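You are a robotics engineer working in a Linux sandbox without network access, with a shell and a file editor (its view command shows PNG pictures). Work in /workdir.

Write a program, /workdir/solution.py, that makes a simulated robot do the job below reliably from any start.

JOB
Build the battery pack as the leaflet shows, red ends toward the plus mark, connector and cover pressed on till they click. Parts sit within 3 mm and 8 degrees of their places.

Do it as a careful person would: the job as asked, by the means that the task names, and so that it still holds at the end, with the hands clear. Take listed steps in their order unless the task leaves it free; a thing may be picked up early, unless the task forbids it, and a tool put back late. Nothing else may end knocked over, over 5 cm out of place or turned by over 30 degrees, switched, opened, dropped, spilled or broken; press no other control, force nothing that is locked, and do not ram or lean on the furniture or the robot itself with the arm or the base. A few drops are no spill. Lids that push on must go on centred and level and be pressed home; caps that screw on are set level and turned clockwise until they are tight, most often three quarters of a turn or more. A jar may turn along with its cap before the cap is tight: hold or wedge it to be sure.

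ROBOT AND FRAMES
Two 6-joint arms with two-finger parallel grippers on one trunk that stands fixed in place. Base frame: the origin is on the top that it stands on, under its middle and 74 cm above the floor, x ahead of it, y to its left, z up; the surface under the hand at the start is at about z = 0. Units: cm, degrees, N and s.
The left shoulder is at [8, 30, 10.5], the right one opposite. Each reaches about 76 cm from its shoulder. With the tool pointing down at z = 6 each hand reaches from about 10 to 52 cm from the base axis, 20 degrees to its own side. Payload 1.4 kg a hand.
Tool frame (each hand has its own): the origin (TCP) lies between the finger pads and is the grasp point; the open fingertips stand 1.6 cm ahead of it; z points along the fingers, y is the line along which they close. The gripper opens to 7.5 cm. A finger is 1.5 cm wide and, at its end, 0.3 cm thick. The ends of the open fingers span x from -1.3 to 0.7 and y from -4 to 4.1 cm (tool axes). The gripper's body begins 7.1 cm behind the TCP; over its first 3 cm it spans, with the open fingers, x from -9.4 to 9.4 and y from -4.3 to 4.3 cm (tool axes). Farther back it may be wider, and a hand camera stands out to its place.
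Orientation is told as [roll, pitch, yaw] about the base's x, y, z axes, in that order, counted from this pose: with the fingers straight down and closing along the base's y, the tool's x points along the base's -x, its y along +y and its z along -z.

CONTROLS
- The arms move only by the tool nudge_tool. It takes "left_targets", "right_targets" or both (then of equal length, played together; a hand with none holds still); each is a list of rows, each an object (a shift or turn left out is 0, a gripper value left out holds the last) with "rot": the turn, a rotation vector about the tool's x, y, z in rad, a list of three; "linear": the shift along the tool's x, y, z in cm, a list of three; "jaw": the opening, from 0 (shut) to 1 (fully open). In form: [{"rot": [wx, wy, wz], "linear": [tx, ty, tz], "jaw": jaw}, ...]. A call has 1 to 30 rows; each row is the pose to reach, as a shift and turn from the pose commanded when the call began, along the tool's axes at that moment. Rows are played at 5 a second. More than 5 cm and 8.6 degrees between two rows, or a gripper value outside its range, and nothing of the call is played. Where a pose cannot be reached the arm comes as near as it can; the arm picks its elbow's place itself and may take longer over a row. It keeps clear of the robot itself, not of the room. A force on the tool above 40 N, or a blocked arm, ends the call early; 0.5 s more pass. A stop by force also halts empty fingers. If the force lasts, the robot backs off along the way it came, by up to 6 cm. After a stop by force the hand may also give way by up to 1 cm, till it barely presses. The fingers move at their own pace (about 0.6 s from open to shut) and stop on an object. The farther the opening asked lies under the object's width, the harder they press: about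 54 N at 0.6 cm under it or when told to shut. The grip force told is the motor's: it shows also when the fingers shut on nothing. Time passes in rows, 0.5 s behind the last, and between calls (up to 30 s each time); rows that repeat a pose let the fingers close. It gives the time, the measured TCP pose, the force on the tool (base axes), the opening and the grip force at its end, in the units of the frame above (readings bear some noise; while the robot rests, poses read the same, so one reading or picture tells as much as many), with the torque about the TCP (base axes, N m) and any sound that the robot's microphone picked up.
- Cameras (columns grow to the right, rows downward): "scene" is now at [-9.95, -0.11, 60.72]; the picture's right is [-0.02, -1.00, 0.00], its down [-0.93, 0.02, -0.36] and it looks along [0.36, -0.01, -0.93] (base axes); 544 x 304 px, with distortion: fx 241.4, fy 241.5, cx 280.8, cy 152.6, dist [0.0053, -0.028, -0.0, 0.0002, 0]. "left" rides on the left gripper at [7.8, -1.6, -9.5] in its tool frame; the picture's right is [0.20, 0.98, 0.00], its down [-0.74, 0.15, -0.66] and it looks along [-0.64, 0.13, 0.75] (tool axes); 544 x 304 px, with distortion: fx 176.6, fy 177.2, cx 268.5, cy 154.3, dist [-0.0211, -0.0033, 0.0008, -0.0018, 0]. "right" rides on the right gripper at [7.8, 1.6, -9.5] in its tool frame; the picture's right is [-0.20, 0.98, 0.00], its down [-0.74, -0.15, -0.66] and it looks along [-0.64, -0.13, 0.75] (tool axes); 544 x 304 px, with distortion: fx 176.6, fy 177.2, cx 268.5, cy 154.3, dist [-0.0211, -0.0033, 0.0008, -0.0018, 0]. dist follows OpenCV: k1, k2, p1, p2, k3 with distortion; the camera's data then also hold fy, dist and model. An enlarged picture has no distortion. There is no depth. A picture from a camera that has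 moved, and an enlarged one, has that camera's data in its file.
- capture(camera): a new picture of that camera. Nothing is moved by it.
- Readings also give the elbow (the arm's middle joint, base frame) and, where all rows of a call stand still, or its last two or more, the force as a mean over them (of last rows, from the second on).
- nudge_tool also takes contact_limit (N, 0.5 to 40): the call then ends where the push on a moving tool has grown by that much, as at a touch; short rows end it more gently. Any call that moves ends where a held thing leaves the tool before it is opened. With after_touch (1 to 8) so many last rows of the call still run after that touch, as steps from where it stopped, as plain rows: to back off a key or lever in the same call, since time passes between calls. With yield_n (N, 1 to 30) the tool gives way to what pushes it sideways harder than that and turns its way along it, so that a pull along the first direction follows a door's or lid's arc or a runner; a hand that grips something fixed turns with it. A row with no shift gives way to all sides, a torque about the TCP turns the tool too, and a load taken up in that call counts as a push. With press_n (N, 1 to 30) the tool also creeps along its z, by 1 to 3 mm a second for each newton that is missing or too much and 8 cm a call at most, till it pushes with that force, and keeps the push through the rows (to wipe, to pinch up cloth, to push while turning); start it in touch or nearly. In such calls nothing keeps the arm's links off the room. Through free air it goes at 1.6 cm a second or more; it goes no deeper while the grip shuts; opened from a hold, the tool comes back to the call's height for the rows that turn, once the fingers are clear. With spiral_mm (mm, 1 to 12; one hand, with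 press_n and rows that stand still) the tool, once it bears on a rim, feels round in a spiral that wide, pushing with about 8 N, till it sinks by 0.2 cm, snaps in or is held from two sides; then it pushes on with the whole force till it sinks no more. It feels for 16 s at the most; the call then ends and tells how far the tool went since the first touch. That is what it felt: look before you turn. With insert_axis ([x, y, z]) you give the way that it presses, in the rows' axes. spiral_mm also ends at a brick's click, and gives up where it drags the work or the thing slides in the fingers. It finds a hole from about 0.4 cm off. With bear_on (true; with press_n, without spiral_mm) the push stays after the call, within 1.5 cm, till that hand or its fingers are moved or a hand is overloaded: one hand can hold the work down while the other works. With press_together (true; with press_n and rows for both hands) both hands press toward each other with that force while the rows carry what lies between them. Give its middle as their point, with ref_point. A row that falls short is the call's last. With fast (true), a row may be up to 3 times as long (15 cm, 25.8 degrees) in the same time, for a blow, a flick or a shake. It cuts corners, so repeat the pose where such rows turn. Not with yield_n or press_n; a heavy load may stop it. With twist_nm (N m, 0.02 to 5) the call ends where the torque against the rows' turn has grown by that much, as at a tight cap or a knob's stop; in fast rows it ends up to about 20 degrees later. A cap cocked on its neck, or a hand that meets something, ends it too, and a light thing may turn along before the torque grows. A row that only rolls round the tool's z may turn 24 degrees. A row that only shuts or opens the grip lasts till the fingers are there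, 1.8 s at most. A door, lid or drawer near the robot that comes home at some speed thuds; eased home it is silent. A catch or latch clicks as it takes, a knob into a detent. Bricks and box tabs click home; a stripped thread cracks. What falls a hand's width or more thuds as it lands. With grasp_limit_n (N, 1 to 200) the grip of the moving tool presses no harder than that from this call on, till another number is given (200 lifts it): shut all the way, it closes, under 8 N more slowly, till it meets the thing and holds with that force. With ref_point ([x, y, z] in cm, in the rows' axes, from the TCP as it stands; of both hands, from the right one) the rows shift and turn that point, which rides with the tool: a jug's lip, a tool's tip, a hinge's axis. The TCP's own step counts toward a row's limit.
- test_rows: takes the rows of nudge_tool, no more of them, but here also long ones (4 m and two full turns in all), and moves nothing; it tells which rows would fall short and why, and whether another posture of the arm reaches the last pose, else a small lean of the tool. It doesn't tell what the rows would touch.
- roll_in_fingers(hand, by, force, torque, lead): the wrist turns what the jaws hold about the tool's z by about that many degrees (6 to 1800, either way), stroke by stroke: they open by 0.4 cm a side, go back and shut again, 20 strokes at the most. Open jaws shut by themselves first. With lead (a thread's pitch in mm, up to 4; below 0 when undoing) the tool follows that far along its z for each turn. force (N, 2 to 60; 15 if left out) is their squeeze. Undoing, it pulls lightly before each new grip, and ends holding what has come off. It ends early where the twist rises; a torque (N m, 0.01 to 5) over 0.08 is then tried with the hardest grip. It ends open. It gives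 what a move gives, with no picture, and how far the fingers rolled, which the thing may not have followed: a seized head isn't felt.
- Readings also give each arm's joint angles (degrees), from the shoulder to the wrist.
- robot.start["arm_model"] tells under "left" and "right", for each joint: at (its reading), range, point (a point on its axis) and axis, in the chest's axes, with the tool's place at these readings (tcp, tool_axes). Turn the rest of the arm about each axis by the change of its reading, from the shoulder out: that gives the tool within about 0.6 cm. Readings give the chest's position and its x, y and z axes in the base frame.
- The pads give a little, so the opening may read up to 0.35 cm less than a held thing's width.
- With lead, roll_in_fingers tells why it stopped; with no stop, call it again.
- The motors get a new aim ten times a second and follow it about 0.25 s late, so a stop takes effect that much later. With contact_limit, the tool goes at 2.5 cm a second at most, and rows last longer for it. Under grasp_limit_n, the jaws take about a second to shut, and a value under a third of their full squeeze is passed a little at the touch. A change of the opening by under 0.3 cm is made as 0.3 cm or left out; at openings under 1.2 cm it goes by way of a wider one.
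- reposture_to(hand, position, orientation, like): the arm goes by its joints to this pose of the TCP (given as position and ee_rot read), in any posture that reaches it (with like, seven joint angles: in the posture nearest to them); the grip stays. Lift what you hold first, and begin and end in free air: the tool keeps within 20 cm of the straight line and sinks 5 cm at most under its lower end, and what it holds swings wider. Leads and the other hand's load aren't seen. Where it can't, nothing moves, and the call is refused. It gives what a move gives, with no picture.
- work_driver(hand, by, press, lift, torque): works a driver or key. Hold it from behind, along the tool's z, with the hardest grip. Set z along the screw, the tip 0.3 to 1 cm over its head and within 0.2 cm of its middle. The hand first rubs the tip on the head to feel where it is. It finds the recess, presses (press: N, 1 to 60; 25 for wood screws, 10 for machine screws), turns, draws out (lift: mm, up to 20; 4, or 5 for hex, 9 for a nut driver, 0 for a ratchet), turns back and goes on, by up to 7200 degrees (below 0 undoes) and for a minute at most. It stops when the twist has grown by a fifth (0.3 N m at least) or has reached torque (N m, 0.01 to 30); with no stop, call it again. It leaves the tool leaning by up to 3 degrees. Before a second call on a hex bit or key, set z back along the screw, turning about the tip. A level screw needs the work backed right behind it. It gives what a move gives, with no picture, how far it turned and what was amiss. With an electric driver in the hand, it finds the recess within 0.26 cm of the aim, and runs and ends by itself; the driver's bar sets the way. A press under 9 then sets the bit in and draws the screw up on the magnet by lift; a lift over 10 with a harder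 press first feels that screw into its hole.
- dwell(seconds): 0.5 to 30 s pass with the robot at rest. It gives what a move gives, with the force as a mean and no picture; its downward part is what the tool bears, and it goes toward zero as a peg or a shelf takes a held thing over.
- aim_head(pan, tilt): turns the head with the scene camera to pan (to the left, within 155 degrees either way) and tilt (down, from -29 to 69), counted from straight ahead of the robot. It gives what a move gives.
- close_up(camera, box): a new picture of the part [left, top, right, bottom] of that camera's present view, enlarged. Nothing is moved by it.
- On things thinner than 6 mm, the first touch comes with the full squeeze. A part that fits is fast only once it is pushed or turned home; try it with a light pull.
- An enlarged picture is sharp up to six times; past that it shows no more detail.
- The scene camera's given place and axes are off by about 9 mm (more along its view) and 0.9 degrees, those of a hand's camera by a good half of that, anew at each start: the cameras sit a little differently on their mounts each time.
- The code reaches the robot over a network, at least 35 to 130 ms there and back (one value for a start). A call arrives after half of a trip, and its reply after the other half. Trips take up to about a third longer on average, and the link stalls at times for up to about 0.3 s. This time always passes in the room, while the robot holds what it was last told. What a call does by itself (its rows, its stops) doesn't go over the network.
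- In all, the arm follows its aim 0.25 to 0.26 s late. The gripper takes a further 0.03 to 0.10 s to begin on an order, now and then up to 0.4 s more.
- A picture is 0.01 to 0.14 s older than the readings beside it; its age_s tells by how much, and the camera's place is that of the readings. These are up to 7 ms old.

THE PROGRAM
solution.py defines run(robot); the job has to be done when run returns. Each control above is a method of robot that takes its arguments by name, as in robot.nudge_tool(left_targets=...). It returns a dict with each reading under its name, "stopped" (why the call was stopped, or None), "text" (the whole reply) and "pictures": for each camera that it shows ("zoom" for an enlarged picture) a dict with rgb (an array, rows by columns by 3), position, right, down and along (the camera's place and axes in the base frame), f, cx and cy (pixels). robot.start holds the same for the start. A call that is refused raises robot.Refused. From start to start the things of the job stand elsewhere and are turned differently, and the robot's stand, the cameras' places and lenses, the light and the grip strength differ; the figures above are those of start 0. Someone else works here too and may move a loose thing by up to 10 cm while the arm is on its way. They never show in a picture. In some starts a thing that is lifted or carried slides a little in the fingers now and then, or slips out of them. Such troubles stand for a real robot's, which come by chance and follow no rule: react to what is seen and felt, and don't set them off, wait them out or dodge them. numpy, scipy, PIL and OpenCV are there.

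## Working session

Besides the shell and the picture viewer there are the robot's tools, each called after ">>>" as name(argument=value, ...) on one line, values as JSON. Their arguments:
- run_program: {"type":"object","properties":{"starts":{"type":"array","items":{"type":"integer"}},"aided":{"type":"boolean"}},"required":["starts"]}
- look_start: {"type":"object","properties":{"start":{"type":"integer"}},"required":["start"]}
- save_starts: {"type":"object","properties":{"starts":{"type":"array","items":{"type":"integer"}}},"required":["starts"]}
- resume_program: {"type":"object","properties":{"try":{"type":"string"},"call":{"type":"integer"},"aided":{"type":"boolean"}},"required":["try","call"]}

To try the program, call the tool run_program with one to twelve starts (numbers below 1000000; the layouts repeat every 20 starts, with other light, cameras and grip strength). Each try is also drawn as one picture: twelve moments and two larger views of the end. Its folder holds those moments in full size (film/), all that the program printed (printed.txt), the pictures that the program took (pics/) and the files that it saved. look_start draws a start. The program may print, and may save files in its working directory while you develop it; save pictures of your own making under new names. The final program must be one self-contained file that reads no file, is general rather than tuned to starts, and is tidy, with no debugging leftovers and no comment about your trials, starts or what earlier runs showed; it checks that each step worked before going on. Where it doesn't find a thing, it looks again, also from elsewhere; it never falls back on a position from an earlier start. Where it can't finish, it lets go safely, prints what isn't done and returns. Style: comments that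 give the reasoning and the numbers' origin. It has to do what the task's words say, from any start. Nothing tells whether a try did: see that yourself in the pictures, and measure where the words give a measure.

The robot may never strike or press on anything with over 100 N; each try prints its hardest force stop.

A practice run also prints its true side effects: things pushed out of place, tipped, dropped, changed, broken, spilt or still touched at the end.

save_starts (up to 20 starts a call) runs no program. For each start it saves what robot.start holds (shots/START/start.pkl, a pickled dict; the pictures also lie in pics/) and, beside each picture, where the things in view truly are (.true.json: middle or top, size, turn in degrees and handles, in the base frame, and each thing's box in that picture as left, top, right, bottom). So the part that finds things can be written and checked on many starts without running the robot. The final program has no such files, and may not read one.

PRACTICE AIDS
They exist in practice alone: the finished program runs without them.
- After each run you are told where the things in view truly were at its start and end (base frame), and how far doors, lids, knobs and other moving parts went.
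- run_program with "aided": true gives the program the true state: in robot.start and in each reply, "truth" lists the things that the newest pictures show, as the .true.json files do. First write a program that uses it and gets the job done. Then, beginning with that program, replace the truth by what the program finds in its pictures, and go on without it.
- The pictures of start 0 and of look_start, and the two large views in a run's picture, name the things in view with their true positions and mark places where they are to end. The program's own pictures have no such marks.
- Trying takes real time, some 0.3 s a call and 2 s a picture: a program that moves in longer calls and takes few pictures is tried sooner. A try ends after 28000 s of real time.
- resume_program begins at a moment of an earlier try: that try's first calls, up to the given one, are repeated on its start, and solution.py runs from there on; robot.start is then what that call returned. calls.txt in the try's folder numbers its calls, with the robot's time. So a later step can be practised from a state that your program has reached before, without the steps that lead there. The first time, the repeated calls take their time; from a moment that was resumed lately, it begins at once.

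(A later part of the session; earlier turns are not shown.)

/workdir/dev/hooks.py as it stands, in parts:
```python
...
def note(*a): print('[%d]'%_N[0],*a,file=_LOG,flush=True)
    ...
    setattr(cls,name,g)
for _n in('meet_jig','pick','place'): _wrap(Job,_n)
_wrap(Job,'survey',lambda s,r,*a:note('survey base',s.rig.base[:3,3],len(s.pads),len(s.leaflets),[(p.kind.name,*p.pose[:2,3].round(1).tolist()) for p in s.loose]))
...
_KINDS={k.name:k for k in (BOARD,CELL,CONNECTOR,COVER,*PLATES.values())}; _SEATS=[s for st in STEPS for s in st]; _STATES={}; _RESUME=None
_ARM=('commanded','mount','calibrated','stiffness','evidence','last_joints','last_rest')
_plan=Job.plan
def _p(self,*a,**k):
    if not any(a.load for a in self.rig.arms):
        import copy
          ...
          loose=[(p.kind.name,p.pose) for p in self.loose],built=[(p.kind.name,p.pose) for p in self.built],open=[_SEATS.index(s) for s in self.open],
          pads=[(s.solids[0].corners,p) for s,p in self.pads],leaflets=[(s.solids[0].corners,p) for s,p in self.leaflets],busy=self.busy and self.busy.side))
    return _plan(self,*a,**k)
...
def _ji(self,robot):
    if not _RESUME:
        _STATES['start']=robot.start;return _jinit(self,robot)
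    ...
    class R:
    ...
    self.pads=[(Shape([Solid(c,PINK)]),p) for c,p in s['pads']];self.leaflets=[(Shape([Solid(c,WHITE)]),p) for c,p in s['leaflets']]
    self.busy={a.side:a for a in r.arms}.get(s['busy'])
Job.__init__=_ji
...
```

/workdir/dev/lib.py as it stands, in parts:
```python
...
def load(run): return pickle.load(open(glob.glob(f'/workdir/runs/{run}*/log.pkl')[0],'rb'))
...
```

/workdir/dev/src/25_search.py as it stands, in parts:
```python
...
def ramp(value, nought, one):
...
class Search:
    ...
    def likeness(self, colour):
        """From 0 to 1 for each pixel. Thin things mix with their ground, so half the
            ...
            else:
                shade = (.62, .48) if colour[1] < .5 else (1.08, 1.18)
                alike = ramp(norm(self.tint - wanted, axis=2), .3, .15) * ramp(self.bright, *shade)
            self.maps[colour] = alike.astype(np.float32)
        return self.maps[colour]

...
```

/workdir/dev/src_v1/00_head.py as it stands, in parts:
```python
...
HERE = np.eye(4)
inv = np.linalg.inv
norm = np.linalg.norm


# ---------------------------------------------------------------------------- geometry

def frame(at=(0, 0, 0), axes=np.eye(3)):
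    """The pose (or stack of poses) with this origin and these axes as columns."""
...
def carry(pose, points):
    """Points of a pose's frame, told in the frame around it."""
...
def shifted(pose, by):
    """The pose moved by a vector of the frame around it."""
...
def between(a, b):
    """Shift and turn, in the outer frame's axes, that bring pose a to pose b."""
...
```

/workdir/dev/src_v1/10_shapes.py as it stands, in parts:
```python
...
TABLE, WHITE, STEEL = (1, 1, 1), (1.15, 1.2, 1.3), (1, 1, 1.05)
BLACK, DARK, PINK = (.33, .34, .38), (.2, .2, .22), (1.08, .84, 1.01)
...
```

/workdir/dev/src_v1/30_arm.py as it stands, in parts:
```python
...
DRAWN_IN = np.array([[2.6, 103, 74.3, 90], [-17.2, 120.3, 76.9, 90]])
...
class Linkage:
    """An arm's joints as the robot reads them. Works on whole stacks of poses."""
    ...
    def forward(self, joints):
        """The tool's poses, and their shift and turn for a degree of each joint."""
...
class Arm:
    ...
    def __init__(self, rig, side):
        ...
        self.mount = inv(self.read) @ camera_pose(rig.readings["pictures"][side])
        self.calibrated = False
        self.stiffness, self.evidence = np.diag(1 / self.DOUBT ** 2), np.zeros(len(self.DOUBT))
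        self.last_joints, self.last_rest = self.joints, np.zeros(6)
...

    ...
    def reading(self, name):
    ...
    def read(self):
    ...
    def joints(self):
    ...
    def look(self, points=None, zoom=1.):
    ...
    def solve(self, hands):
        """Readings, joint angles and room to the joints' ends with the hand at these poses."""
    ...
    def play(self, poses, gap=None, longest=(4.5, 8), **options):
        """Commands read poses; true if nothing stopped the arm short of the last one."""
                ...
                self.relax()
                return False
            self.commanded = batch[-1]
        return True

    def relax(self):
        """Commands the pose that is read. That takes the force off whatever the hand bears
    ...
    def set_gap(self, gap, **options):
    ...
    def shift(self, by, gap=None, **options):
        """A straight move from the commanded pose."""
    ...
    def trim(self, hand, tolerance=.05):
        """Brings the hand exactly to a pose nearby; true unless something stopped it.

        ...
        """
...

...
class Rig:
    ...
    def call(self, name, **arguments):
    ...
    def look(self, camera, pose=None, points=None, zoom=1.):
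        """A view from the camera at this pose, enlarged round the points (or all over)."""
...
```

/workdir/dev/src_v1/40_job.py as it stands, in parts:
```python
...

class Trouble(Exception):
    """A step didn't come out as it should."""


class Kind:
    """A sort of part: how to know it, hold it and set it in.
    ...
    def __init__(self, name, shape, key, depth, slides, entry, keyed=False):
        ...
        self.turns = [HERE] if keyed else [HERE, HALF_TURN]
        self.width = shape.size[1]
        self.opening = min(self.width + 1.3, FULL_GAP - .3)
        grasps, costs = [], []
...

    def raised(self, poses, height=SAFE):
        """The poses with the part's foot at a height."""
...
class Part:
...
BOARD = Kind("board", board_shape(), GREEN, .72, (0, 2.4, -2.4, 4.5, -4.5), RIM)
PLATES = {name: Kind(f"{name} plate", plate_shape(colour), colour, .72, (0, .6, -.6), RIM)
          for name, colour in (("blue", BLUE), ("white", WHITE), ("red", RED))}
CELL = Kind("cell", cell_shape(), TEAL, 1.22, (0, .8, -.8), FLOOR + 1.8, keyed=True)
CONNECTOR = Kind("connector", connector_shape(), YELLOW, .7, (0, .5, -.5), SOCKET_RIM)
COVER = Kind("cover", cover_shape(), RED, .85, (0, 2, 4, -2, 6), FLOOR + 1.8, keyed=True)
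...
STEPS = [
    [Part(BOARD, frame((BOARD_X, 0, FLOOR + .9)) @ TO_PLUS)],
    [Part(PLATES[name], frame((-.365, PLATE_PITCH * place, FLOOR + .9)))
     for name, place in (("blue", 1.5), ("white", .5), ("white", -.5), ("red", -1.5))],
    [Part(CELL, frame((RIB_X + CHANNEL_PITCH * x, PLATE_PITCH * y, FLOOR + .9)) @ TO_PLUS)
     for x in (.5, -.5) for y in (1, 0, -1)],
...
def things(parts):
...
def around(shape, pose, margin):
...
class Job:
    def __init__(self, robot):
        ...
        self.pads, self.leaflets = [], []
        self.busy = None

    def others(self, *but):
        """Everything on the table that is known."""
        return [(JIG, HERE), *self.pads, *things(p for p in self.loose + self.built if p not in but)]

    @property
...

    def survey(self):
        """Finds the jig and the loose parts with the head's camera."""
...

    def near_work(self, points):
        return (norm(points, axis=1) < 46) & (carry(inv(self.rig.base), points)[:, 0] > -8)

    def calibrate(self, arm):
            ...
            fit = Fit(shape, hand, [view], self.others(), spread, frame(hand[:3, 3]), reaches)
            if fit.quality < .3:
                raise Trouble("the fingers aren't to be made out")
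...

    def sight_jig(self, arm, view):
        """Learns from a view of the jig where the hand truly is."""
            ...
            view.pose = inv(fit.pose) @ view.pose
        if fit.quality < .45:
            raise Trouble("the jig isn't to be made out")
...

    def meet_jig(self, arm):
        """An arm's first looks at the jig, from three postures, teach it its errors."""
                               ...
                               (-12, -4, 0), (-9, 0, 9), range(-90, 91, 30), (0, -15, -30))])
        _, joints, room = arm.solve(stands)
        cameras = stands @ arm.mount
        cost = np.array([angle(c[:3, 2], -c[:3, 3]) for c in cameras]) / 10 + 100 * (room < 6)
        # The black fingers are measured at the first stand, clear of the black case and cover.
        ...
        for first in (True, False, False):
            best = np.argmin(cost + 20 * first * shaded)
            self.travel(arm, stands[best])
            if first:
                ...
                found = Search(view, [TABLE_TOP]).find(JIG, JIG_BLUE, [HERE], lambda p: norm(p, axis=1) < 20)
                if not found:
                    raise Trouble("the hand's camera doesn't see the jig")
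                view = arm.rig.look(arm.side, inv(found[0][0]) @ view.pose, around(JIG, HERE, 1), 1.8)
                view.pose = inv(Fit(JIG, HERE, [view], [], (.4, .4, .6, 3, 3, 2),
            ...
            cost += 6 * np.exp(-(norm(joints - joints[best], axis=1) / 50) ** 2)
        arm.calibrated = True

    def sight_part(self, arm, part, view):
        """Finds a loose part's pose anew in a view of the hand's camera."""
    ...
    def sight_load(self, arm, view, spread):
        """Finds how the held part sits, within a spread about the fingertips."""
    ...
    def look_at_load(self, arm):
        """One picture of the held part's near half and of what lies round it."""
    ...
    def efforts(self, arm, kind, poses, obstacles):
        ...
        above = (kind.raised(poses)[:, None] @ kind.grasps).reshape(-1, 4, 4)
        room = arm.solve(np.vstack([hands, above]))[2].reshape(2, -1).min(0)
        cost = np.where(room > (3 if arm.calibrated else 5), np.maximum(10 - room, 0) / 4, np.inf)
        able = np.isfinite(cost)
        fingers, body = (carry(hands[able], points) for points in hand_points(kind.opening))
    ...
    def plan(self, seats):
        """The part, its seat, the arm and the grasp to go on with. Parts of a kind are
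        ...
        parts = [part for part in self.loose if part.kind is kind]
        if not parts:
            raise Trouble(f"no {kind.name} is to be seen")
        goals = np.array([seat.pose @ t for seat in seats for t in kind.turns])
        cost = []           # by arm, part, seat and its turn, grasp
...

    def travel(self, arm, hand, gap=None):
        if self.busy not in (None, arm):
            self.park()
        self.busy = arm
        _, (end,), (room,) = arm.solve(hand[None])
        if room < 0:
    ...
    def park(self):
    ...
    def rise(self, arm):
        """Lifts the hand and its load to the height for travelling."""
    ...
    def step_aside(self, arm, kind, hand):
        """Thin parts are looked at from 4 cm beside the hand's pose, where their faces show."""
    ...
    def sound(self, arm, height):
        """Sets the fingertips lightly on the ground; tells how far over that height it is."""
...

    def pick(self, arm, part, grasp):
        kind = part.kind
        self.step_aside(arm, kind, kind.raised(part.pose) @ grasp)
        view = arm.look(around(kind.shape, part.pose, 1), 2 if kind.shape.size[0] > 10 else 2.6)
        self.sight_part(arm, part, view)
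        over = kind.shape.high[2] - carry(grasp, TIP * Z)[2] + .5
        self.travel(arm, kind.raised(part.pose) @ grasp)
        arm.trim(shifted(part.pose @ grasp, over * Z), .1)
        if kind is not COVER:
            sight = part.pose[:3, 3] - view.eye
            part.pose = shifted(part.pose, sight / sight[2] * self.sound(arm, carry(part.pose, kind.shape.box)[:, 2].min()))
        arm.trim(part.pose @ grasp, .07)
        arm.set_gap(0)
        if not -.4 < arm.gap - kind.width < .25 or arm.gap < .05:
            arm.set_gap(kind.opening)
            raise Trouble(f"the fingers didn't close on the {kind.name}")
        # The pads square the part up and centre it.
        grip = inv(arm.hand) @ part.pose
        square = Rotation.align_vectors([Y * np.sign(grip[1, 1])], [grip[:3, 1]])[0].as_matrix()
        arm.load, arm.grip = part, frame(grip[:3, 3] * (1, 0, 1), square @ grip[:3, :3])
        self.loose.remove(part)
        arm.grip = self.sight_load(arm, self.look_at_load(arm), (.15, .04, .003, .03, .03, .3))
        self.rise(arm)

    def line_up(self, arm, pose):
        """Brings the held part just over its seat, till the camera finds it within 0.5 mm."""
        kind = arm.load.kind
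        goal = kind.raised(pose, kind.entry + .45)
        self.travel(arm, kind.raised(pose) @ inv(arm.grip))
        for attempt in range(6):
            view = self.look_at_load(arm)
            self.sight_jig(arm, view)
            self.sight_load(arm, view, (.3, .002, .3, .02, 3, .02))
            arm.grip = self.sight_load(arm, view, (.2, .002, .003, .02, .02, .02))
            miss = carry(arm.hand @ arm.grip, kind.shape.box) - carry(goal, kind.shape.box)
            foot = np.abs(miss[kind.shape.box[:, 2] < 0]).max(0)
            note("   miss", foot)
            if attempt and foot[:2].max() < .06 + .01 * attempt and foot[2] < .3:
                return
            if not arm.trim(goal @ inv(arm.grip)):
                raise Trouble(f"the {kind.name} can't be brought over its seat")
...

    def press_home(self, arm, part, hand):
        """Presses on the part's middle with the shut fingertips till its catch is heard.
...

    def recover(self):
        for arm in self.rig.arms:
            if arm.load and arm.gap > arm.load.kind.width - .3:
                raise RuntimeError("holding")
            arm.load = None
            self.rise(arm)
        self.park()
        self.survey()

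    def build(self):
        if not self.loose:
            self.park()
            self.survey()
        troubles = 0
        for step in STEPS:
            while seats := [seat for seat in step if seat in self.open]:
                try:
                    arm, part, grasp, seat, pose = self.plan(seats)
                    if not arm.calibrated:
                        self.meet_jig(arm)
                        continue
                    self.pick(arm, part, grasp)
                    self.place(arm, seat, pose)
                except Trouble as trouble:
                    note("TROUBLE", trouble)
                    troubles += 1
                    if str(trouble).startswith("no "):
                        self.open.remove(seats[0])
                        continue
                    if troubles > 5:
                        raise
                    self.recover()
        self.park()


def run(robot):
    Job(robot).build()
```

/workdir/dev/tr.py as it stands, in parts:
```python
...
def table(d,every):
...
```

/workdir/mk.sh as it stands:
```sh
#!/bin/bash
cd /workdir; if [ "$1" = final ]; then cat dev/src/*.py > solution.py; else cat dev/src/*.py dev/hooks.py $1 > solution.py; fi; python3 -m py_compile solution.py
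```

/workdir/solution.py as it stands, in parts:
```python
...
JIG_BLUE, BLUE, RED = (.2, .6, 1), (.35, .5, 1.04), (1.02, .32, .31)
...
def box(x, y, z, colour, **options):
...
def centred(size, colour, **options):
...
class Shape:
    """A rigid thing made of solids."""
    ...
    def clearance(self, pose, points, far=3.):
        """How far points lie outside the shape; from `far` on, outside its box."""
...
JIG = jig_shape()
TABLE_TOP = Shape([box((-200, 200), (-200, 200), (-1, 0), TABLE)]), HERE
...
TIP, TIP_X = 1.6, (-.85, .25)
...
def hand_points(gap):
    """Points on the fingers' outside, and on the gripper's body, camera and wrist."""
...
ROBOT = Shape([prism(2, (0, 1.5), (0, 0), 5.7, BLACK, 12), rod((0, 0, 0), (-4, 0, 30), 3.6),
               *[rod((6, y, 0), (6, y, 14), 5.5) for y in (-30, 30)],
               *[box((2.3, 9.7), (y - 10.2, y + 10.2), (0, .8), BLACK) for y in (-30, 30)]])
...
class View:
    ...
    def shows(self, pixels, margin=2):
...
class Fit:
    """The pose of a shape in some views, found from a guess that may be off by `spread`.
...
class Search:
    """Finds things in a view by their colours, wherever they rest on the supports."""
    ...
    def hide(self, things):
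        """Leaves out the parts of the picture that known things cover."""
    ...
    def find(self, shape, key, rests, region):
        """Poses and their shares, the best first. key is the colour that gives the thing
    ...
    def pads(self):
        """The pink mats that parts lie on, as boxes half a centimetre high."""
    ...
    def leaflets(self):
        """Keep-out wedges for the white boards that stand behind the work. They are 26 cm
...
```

View /tmp/o.png

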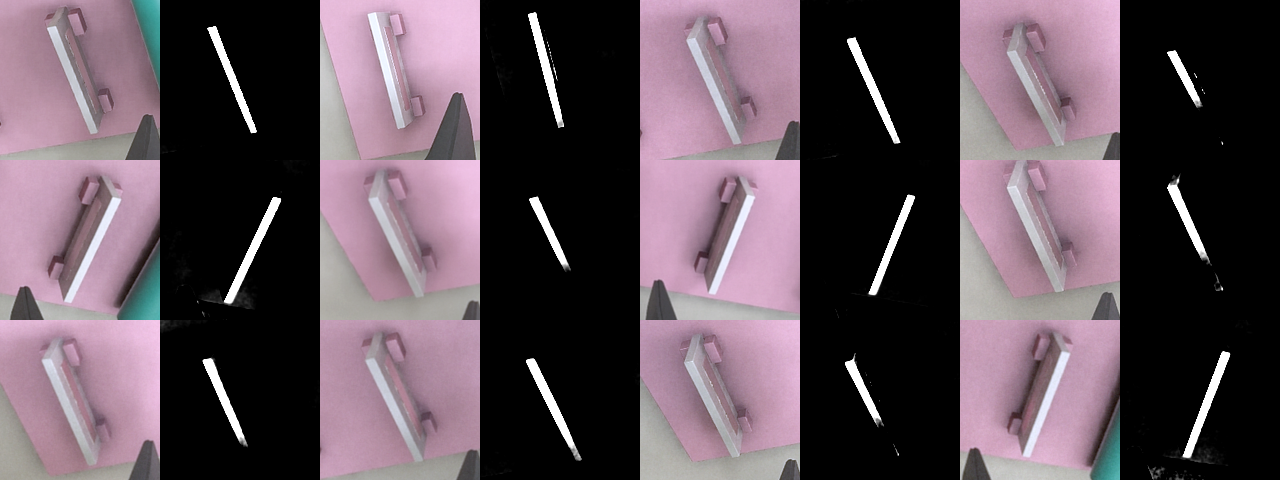

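```bash
cd /workdir && cp dev/src_v1/25_search.py dev/src/25_search.py && python3 - <<'EOF'
def sub(f,a,b,n=1):
    s=open(f).read();assert s.count(a)>=1,(f,a);open(f,'w').write(s.replace(a,b,n))
S='dev/src/25_search.py'
sub(S,'''                shade = (.62, .48) if colour[1] < .5 else (1.08, 1.18)
                alike = ramp(norm(self.tint - wanted, axis=2), .3, .15) * ramp(self.bright, *shade)
''','''                shade = ramp(self.bright, .62, .48)
                if colour == WHITE:     # amid the pink of a mat it shows even in shadow
                    mat = cv2.morphologyEx(self.likeness(PINK), cv2.MORPH_CLOSE,
                                           np.ones((int(self.view.f / 12),) * 2))
                    shade = ramp(self.bright + .25 * mat, 1.08, 1.18)
                alike = ramp(norm(self.tint - wanted, axis=2), .3, .15) * shade
''')
EOF
OMP_NUM_THREADS=1 python3 dev/t8.py 025 "white plate"; OMP_NUM_THREADS=1 python3 dev/t7.py 0 2 4 9 | tail -20 | cut -c1-250
```

```text
t0 55 old q0.74 [-0.32  0.03] shares [0.92, 0.31] ['q0.74 [-0.32  0.03]', 'q0.74 [-0.32  0.03]']
t0 72 old q0.71 [-0.46 -0.13] shares [0.95] ['q0.74 [-0.46 -0.13]', 'q0.71 [-0.44 -0.13]']
t1 40 old q0.64 [-0.12 -0.01] shares [1.0, 0.31] ['q0.63 [-0.11 -0.01]', 'q0.64 [-0.11 -0.01]']
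t1 65 old q0.66 [ 0.32 -0.09] shares [0.84] ['q0.64 [ 0.32 -0.09]', 'q0.65 [ 0.32 -0.09]']
t4 53 old q0.61 [0.03 0.21] shares [0.97, 0.41] ['q0.60 [0.02 0.21]', 'q0.61 [0.02 0.21]']
t4 66 old q0.34 [-2.1   0.09] shares [0.98] ['q0.58 [-0.13  0.08]', 'q0.58 [-0.13  0.08]']
t5 45 old q0.63 [-0.17  0.18] shares [1.0, 0.33] ['q0.57 [0.23 0.18]', 'q0.62 [-0.17  0.18]']
t5 58 old q0.39 [-2.48  0.21] shares [0.97, 0.41] ['q0.57 [0.34 0.19]', 'q0.64 [-0.46  0.18]']
t7 40 old q0.60 [-0.18 -0.21] shares [0.86] ['q0.61 [-0.18 -0.21]', 'q0.62 [-0.17 -0.21]']
t7 53 old q0.61 [-0.02 -0.  ] shares [0.98] ['q0.61 [-0.02 -0.  ]', 'q0.61 [-0.02 -0.  ]']
t9 46 old q0.63 [-0.12 -0.11] shares [0.98] ['q0.63 [-0.13 -0.1 ]', 'q0.63 [-0.12 -0.11]']
t9 68 old q0.62 [-0.15 -0.06] shares [0.99] ['q0.62 [-0.14 -0.06]', 'q0.62 [-0.14 -0.06]']
0 13 [[17, -25, 28], [17, 51, 106]] boar 0.2 4.7s
2 13 [[17, -26, 28], [17, 52, 113]] boar 0.2 5.1s
4 13 [[17, -30, 23], [17, 52, 111]] boar 0.1 4.7s
9 13 [[17, -36, 17], [16, 50, 102]] boar 0.4 5.1s
```

```bash
cd /workdir && python3 - <<'EOF'
def sub(f,a,b,n=1):
    s=open(f).read();assert s.count(a)>=1,(f,a);open(f,'w').write(s.replace(a,b,n))
def block(f,a,b,new):
    s=open(f).read();i=s.index(a);j=s.index(b,i) if b else len(s);open(f,'w').write(s[:i]+new+s[j:])
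J='dev/src/40_job.py';A='dev/src/30_arm.py';H='dev/src/00_head.py'
sub(J,'''class Trouble(Exception):
    """A step didn't come out as it should."""


''','')
sub(H,'''norm = np.linalg.norm
''','''norm = np.linalg.norm


class Trouble(Exception):
    """A step didn't come out as it should."""
''')
sub(A,'''"""Brings the hand exactly to a pose nearby; true unless something stopped it.''','''"""Brings the hand exactly to a pose nearby.''')
sub(A,'''                return False
        note("      trim", attempt, miss)
        return True
''','''                raise Trouble("the hand was stopped short of its place")
''')
sub(J,'''        self.busy = None

    def others''','''        self.busy = None
        self.head_mount = None      # from the head camera's read pose to its true one
        self.failures = []          # arms and hand poses that have gone wrong
        self.phantoms = []          # parts that a close look didn't find where they seemed to be

    def others''')
block(J,'    def survey(self):','    def near_work','''    def find_jig(self, view):
        """Fixes the frame on the jig, and learns the head camera's mount from it."""
        search, told = Search(view, [TABLE_TOP]), view.pose
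        search.hide([arm.limbs for arm in self.rig.arms])
        found = search.find(JIG, JIG_BLUE, [HERE], lambda p: norm(p, axis=1) < 75)
        if not found or found[0][1] < .6:
            raise Trouble("the jig isn't to be seen")
        fit = Fit(JIG, found[0][0], [view], [], (.7, .7, 1, .03, .03, 1.5), reaches=(14, 6, 2.5))
        # The camera's own place is the less sure one: the jig stands on the table.
        sight = fit.pose[:3, 3] - view.eye
        self.rig.base = inv(shifted(fit.pose, -sight * fit.pose[2, 3] / sight[2]))
        view.pose = inv(fit.pose) @ told
        self.head_mount = inv(self.rig.base @ told) @ view.pose
        self.pads, self.leaflets = list(search.pads()), list(search.leaflets())

    def survey(self):
        """Looks over the table with the head's camera."""
        self.park()
        self.rig.call("aim_head", pan=0, tilt=60)
        view = self.rig.look("scene", zoom=2.85)
        if self.head_mount is None:
            self.find_jig(view)
        else:
            view.pose = view.pose @ self.head_mount
        self.loose = []
        self.collect(view, [arm.limbs for arm in self.rig.arms])

    def collect(self, view, hidden):
        """Adds the parts that are still wanted and that a view shows."""
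        search = Search(view, [TABLE_TOP, *self.pads])
        search.hide([*hidden, (JIG, HERE), *self.tall, *things(self.built)])
        # Large parts first: their red and white is then not taken for a plate's.
        for kind in (COVER, CELL, BOARD, CONNECTOR, *PLATES.values()):
            search.hide([(p.kind.halo, p.pose) for p in self.loose])
            count = sum(p.kind is kind for p in self.open) - sum(p.kind is kind for p in self.loose)
            if count > 0:
                found = [(share - .3 * sum(p.kind is kind and norm(between(p.pose, pose)[:3]) < 3
                                           for p in self.phantoms), pose)
                         for pose, share in search.find(kind.shape, kind.key, kind.rests[:1], self.near_work)]
                found.sort(key=lambda f: -f[0])
                self.loose += [Part(kind, pose) for share, pose in found[:count] if share > .3]

    def comb(self, kind):
        """Looks for a part with the hands' cameras, from all round each arm's foot."""
        for arm, swing in itertools.product(self.rig.arms, (130, 90, 50, 10, -30)):
            self.take_turn(arm)
            self.swing(arm, np.r_[swing, DRAWN_IN[1], 0])
            self.collect(arm.look(zoom=1.9), [arm.fingers, *[a.limbs for a in self.rig.arms if a is not arm]])
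            if any(part.kind is kind for part in self.loose):
                return
        raise Trouble(f"no {kind.name} is to be seen")

''')
sub(J,'''        self.width = shape.size[1]
''','''        self.width, self.halo = shape.size[1], Shape([centred(shape.size + .4, WHITE)])
''')
sub(J,'fit.quality < .45','fit.quality < .3')
sub(J,'''        _, joints, room = arm.solve(stands)
        cameras''','''        cameras''')
sub(J,''' / 10 + 100 * (room < 6)''',' / 10')
sub(J,'''            best = np.argmin(cost + 20 * first * shaded)
''','''            _, joints, room = arm.solve(stands)
            best = np.argmin(cost + 100 * (room < 6) + 20 * first * shaded)
''')
sub(J,'''        if not found:
            raise Trouble(f"the {kind.name} isn't where it was")''','''        if not found:
            self.phantoms.append(part)
            raise Trouble(f"the {kind.name} isn't where it was")''')
sub(J,'''        room = arm.solve(np.vstack([hands, above]))[2].reshape(2, -1).min(0)
        cost = np.where(room > (3 if arm.calibrated else 5), np.maximum(10 - room, 0) / 4, np.inf)
''','''        _, joints, room = arm.solve(np.vstack([hands, above]))
        room = room.reshape(2, -1).min(0)
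        cost = np.where(room > 3, np.maximum(10 - room, 0) / 4, np.inf)
        # With the elbow bent by over 135 degrees the gripper comes close to its own arm.
        cost += np.maximum(joints[:len(hands), 2] - 135, 0) / 2
        for failed, hand in self.failures:
            if failed is arm:
                cost += 5 * np.exp(-np.sum((between(hands, hand) / (3, 3, 3, 25, 25, 25)) ** 2, 1))
''')
sub(J,'''        if not parts:
            raise Trouble(f"no {kind.name} is to be seen")
''','')
sub(J,'''    def travel(self, arm, hand, gap=None):
        if self.busy not in (None, arm):
            self.park()
        self.busy = arm
''','''    def take_turn(self, arm):
        """One arm works at a time, while the other is parked."""
        if self.busy not in (None, arm):
            self.park()
        self.busy = arm

    def travel(self, arm, hand, gap=None):
        self.take_turn(arm)
''')
block(J,'    def pick(self','    def press_home','''    def pick(self, arm, part, grasp):
        kind = part.kind
        self.step_aside(arm, kind, kind.raised(part.pose) @ grasp)
        view = arm.look(around(kind.shape, part.pose, 1), 2 if kind.shape.size[0] > 10 else 2.6)
        self.sight_part(arm, part, view)
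        over = kind.shape.high[2] - carry(grasp, TIP * Z)[2] + .5
        self.travel(arm, kind.raised(part.pose) @ grasp)
        arm.trim(shifted(part.pose @ grasp, over * Z), .1)
        if kind is not COVER:
            sight = part.pose[:3, 3] - view.eye
            part.pose = shifted(part.pose, sight / sight[2] * self.sound(arm, carry(part.pose, kind.shape.box)[:, 2].min()))
        arm.trim(part.pose @ grasp, .07)
        self.take_hold(arm, part)
        self.loose.remove(part)
        arm.grip = self.sight_load(arm, self.look_at_load(arm), (.15, .04, .003, .03, .03, .3))
        self.rise(arm)

    def take_hold(self, arm, part):
        kind = part.kind
        arm.set_gap(0)
        if not -.4 < arm.gap - kind.width < .25 or arm.gap < .05:
            arm.set_gap(kind.opening)
            raise Trouble(f"the fingers didn't close on the {kind.name}")
        # The pads square the part up and centre it.
        grip = inv(arm.hand) @ part.pose
        square = Rotation.align_vectors([Y * np.sign(grip[1, 1])], [grip[:3, 1]])[0].as_matrix()
        arm.load, arm.grip = part, frame(grip[:3, 3] * (1, 0, 1), square @ grip[:3, :3])

    def line_up(self, arm, pose):
        """Brings the held part just over its seat, till the camera finds it within 0.6 mm."""
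        kind = arm.load.kind
        goal = kind.raised(pose, kind.entry + .45)
        self.travel(arm, kind.raised(pose) @ inv(arm.grip))
        for attempt in range(6):
            view = self.look_at_load(arm)
            self.sight_jig(arm, view)
            self.sight_load(arm, view, (.3, .002, .3, .02, 3, .02))
            arm.grip = self.sight_load(arm, view, (.2, .002, .003, .02, .02, .02))
            miss = carry(arm.hand @ arm.grip, kind.shape.box) - carry(goal, kind.shape.box)
            foot = np.abs(miss[kind.shape.box[:, 2] < 0]).max(0)
            note("   miss", foot)
            if attempt and foot[:2].max() < .06 + .01 * attempt and foot[2] < .3:
                return
            arm.trim(goal @ inv(arm.grip))

    def work_in(self, arm, pose):
        """Lowers the held part into its seat; tells how far over it the part stays.

        The soft arm gives about 7 N for each centimetre that the command lies beyond what
        it touches. So the part is set on lightly and moved to and fro, till an edge that has
        caught on a wall slides off it. Friction swallows half a centimetre of each stroke.
        """
        def proud():
            note("left", between(pose, arm.hand @ arm.grip), arm.reading("wrist_force"))
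            return (arm.hand @ arm.grip)[2, 3] - pose[2, 3]

        def to_and_fro(stroke):
            # Last toward the near wall: the far one, beside the board, has no lead-in.
            stroke = stroke * np.sign(stroke[0] + .01) @ self.rig.base[:3, :3]
            arm.play([shifted(arm.commanded, s * stroke) for s in (1, -1, 0)], longest=(.3, 8))

        kind = arm.load.kind
        depth = min(kind.entry - carry(pose, kind.shape.box)[:, 2].min(), .9)
        arm.shift(-(proud() + (0 if kind is CELL else .9 - depth)) * Z, longest=(.25, 8))
        if proud() > .7 * depth + .2 * (kind is CELL):
            to_and_fro(.7 * pose[:3, 1])
            proud()
        if kind is not CELL:
            to_and_fro(.8 * pose[:3, 0])
            proud()
            arm.shift(-.6 * Z, longest=(.25, 8))
        arm.relax()
        return proud()

    def place(self, arm, seat, pose):
        part, kind = arm.load, arm.load.kind
        self.rig.latched = False
        for attempt in range(4):
            self.line_up(arm, pose)
            if self.work_in(arm, pose) < (.8 if kind is CELL else .5):
                arm.set_gap(kind.width + (.35 if kind is CELL else .6))
                hand, arm.load = arm.hand, None
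                self.rise(arm)
                self.step_aside(arm, kind, shifted(hand, 3 * Z))
                view = arm.look(around(kind.shape, pose, 0), 2.)
                self.sight_jig(arm, view)
                part.pose = Fit(kind.shape, pose, [view], [arm.fingers, *self.others(part)],
                                (.05, .003, .3, .03, 2, .03), pose, (16, 6, 3)).pose
                note("seated", kind.name, between(pose, part.pose).round(2))
                if kind in (CELL, CONNECTOR, COVER) or part.pose[2, 3] < pose[2, 3] + .2:
                    break
                self.travel(arm, shifted(hand, 3 * Z))
                arm.trim(hand, .07)
                self.take_hold(arm, part)
            self.rise(arm)
        else:
            raise Trouble(f"the {kind.name} doesn't go into its seat")
        part.pose = pose
        self.built.append(part)
        self.open.remove(seat)
        if kind in (CONNECTOR, COVER):
            self.press_home(arm, part, hand)

''')
block(J,'    def recover(self)',None,'''    def recover(self):
        for arm in self.rig.arms:
            if arm.load and arm.gap > max(arm.load.kind.width - .3, .05):
                raise RuntimeError("holding")
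            arm.load = None
            self.rise(arm)
        self.survey()

    def fill(self, seats):
        """Brings one part to one of these seats."""
        if not any(part.kind is seats[0].kind for part in self.loose):
            self.comb(seats[0].kind)
        arm, part, grasp, seat, pose = self.plan(seats)
        try:
            self.pick(arm, part, grasp)
        except Trouble:
            self.failures.append((arm, part.pose @ grasp))
            raise
        self.place(arm, seat, pose)

    def build(self):
        if not self.loose:
            self.survey()
            for arm in self.rig.arms:
                self.meet_jig(arm)
        troubles = 0
        for step in STEPS:
            while seats := [seat for seat in step if seat in self.open]:
                try:
                    self.fill(seats)
                except Trouble as trouble:
                    note("TROUBLE", trouble)
                    troubles += 1
                    if str(trouble).startswith("no "):
                        self.open.remove(seats[0])
                        continue
                    if troubles > 5:
                        raise
                    self.recover()
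        self.park()


def run(robot):
    Job(robot).build()
''')
sub(J,'''        arm.calibrated = True
''','')
sub(A,'''        self.calibrated = False
''','')
K='dev/hooks.py'
sub(K,"'calibrated',","")
sub(K,"busy=self.busy and self.busy.side))","busy=self.busy and self.busy.side,head_mount=self.head_mount))")
sub(K,"    self.busy={a.side","    self.head_mount=s['head_mount'];self.busy={a.side")
sub(K,"for _n in('meet_jig','pick','place')","for _n in('meet_jig','pick','place','comb')")
EOF
./mk.sh && grep -n "calibrated" solution.py; python3 - <<'EOF'
exec(open('/workdir/dev/lib.py').read())
S=pickle.load(open('/workdir/runs/025_start0/states.pkl','rb'))['start']
for side in('left','right'):
    L=Linkage(S,side);print(L.range.T)
    for j in (130,90,50,10,-30):
        P=L.forward(np.r_[j,DRAWN_IN[1],0][None])[0][0];print(side,j,P[:3,3],ROBOT.clearance(HERE,carry(P,np.vstack(hand_points(3)))).min())
EOF
```

```text
[[-148.  -88.    2.  -88.    2. -118.]
 [ 173.  118.  175.   88.  178.  118.]]
left 130 [-3.664 18.496 11.99 ] 3.1387259414151956
left 90 [ 5.99  14.982 11.99 ] 3.6632838249206543
left 50 [15.643 18.495 11.99 ] 3.0413276482685756
left 10 [20.78  27.392 11.99 ] 3.5011095724623065
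left -30 [18.996 37.509 11.99 ] 3.6319108672766145
[[-148.  -88.    2.  -88.    2. -118.]
 [ 173.  118.  175.   88.  178.  118.]]
right 130 [ -3.667 -18.495  11.991] 3.141598427414152
right 90 [  5.987 -14.979  11.991] 3.8574724197387695
right 50 [ 15.643 -18.492  11.991] 3.040855748992241
right 10 [ 20.782 -27.389  11.991] 3.5025747215983483
right -30 [ 19.    -37.508  11.991] 3.6350040544551305
```

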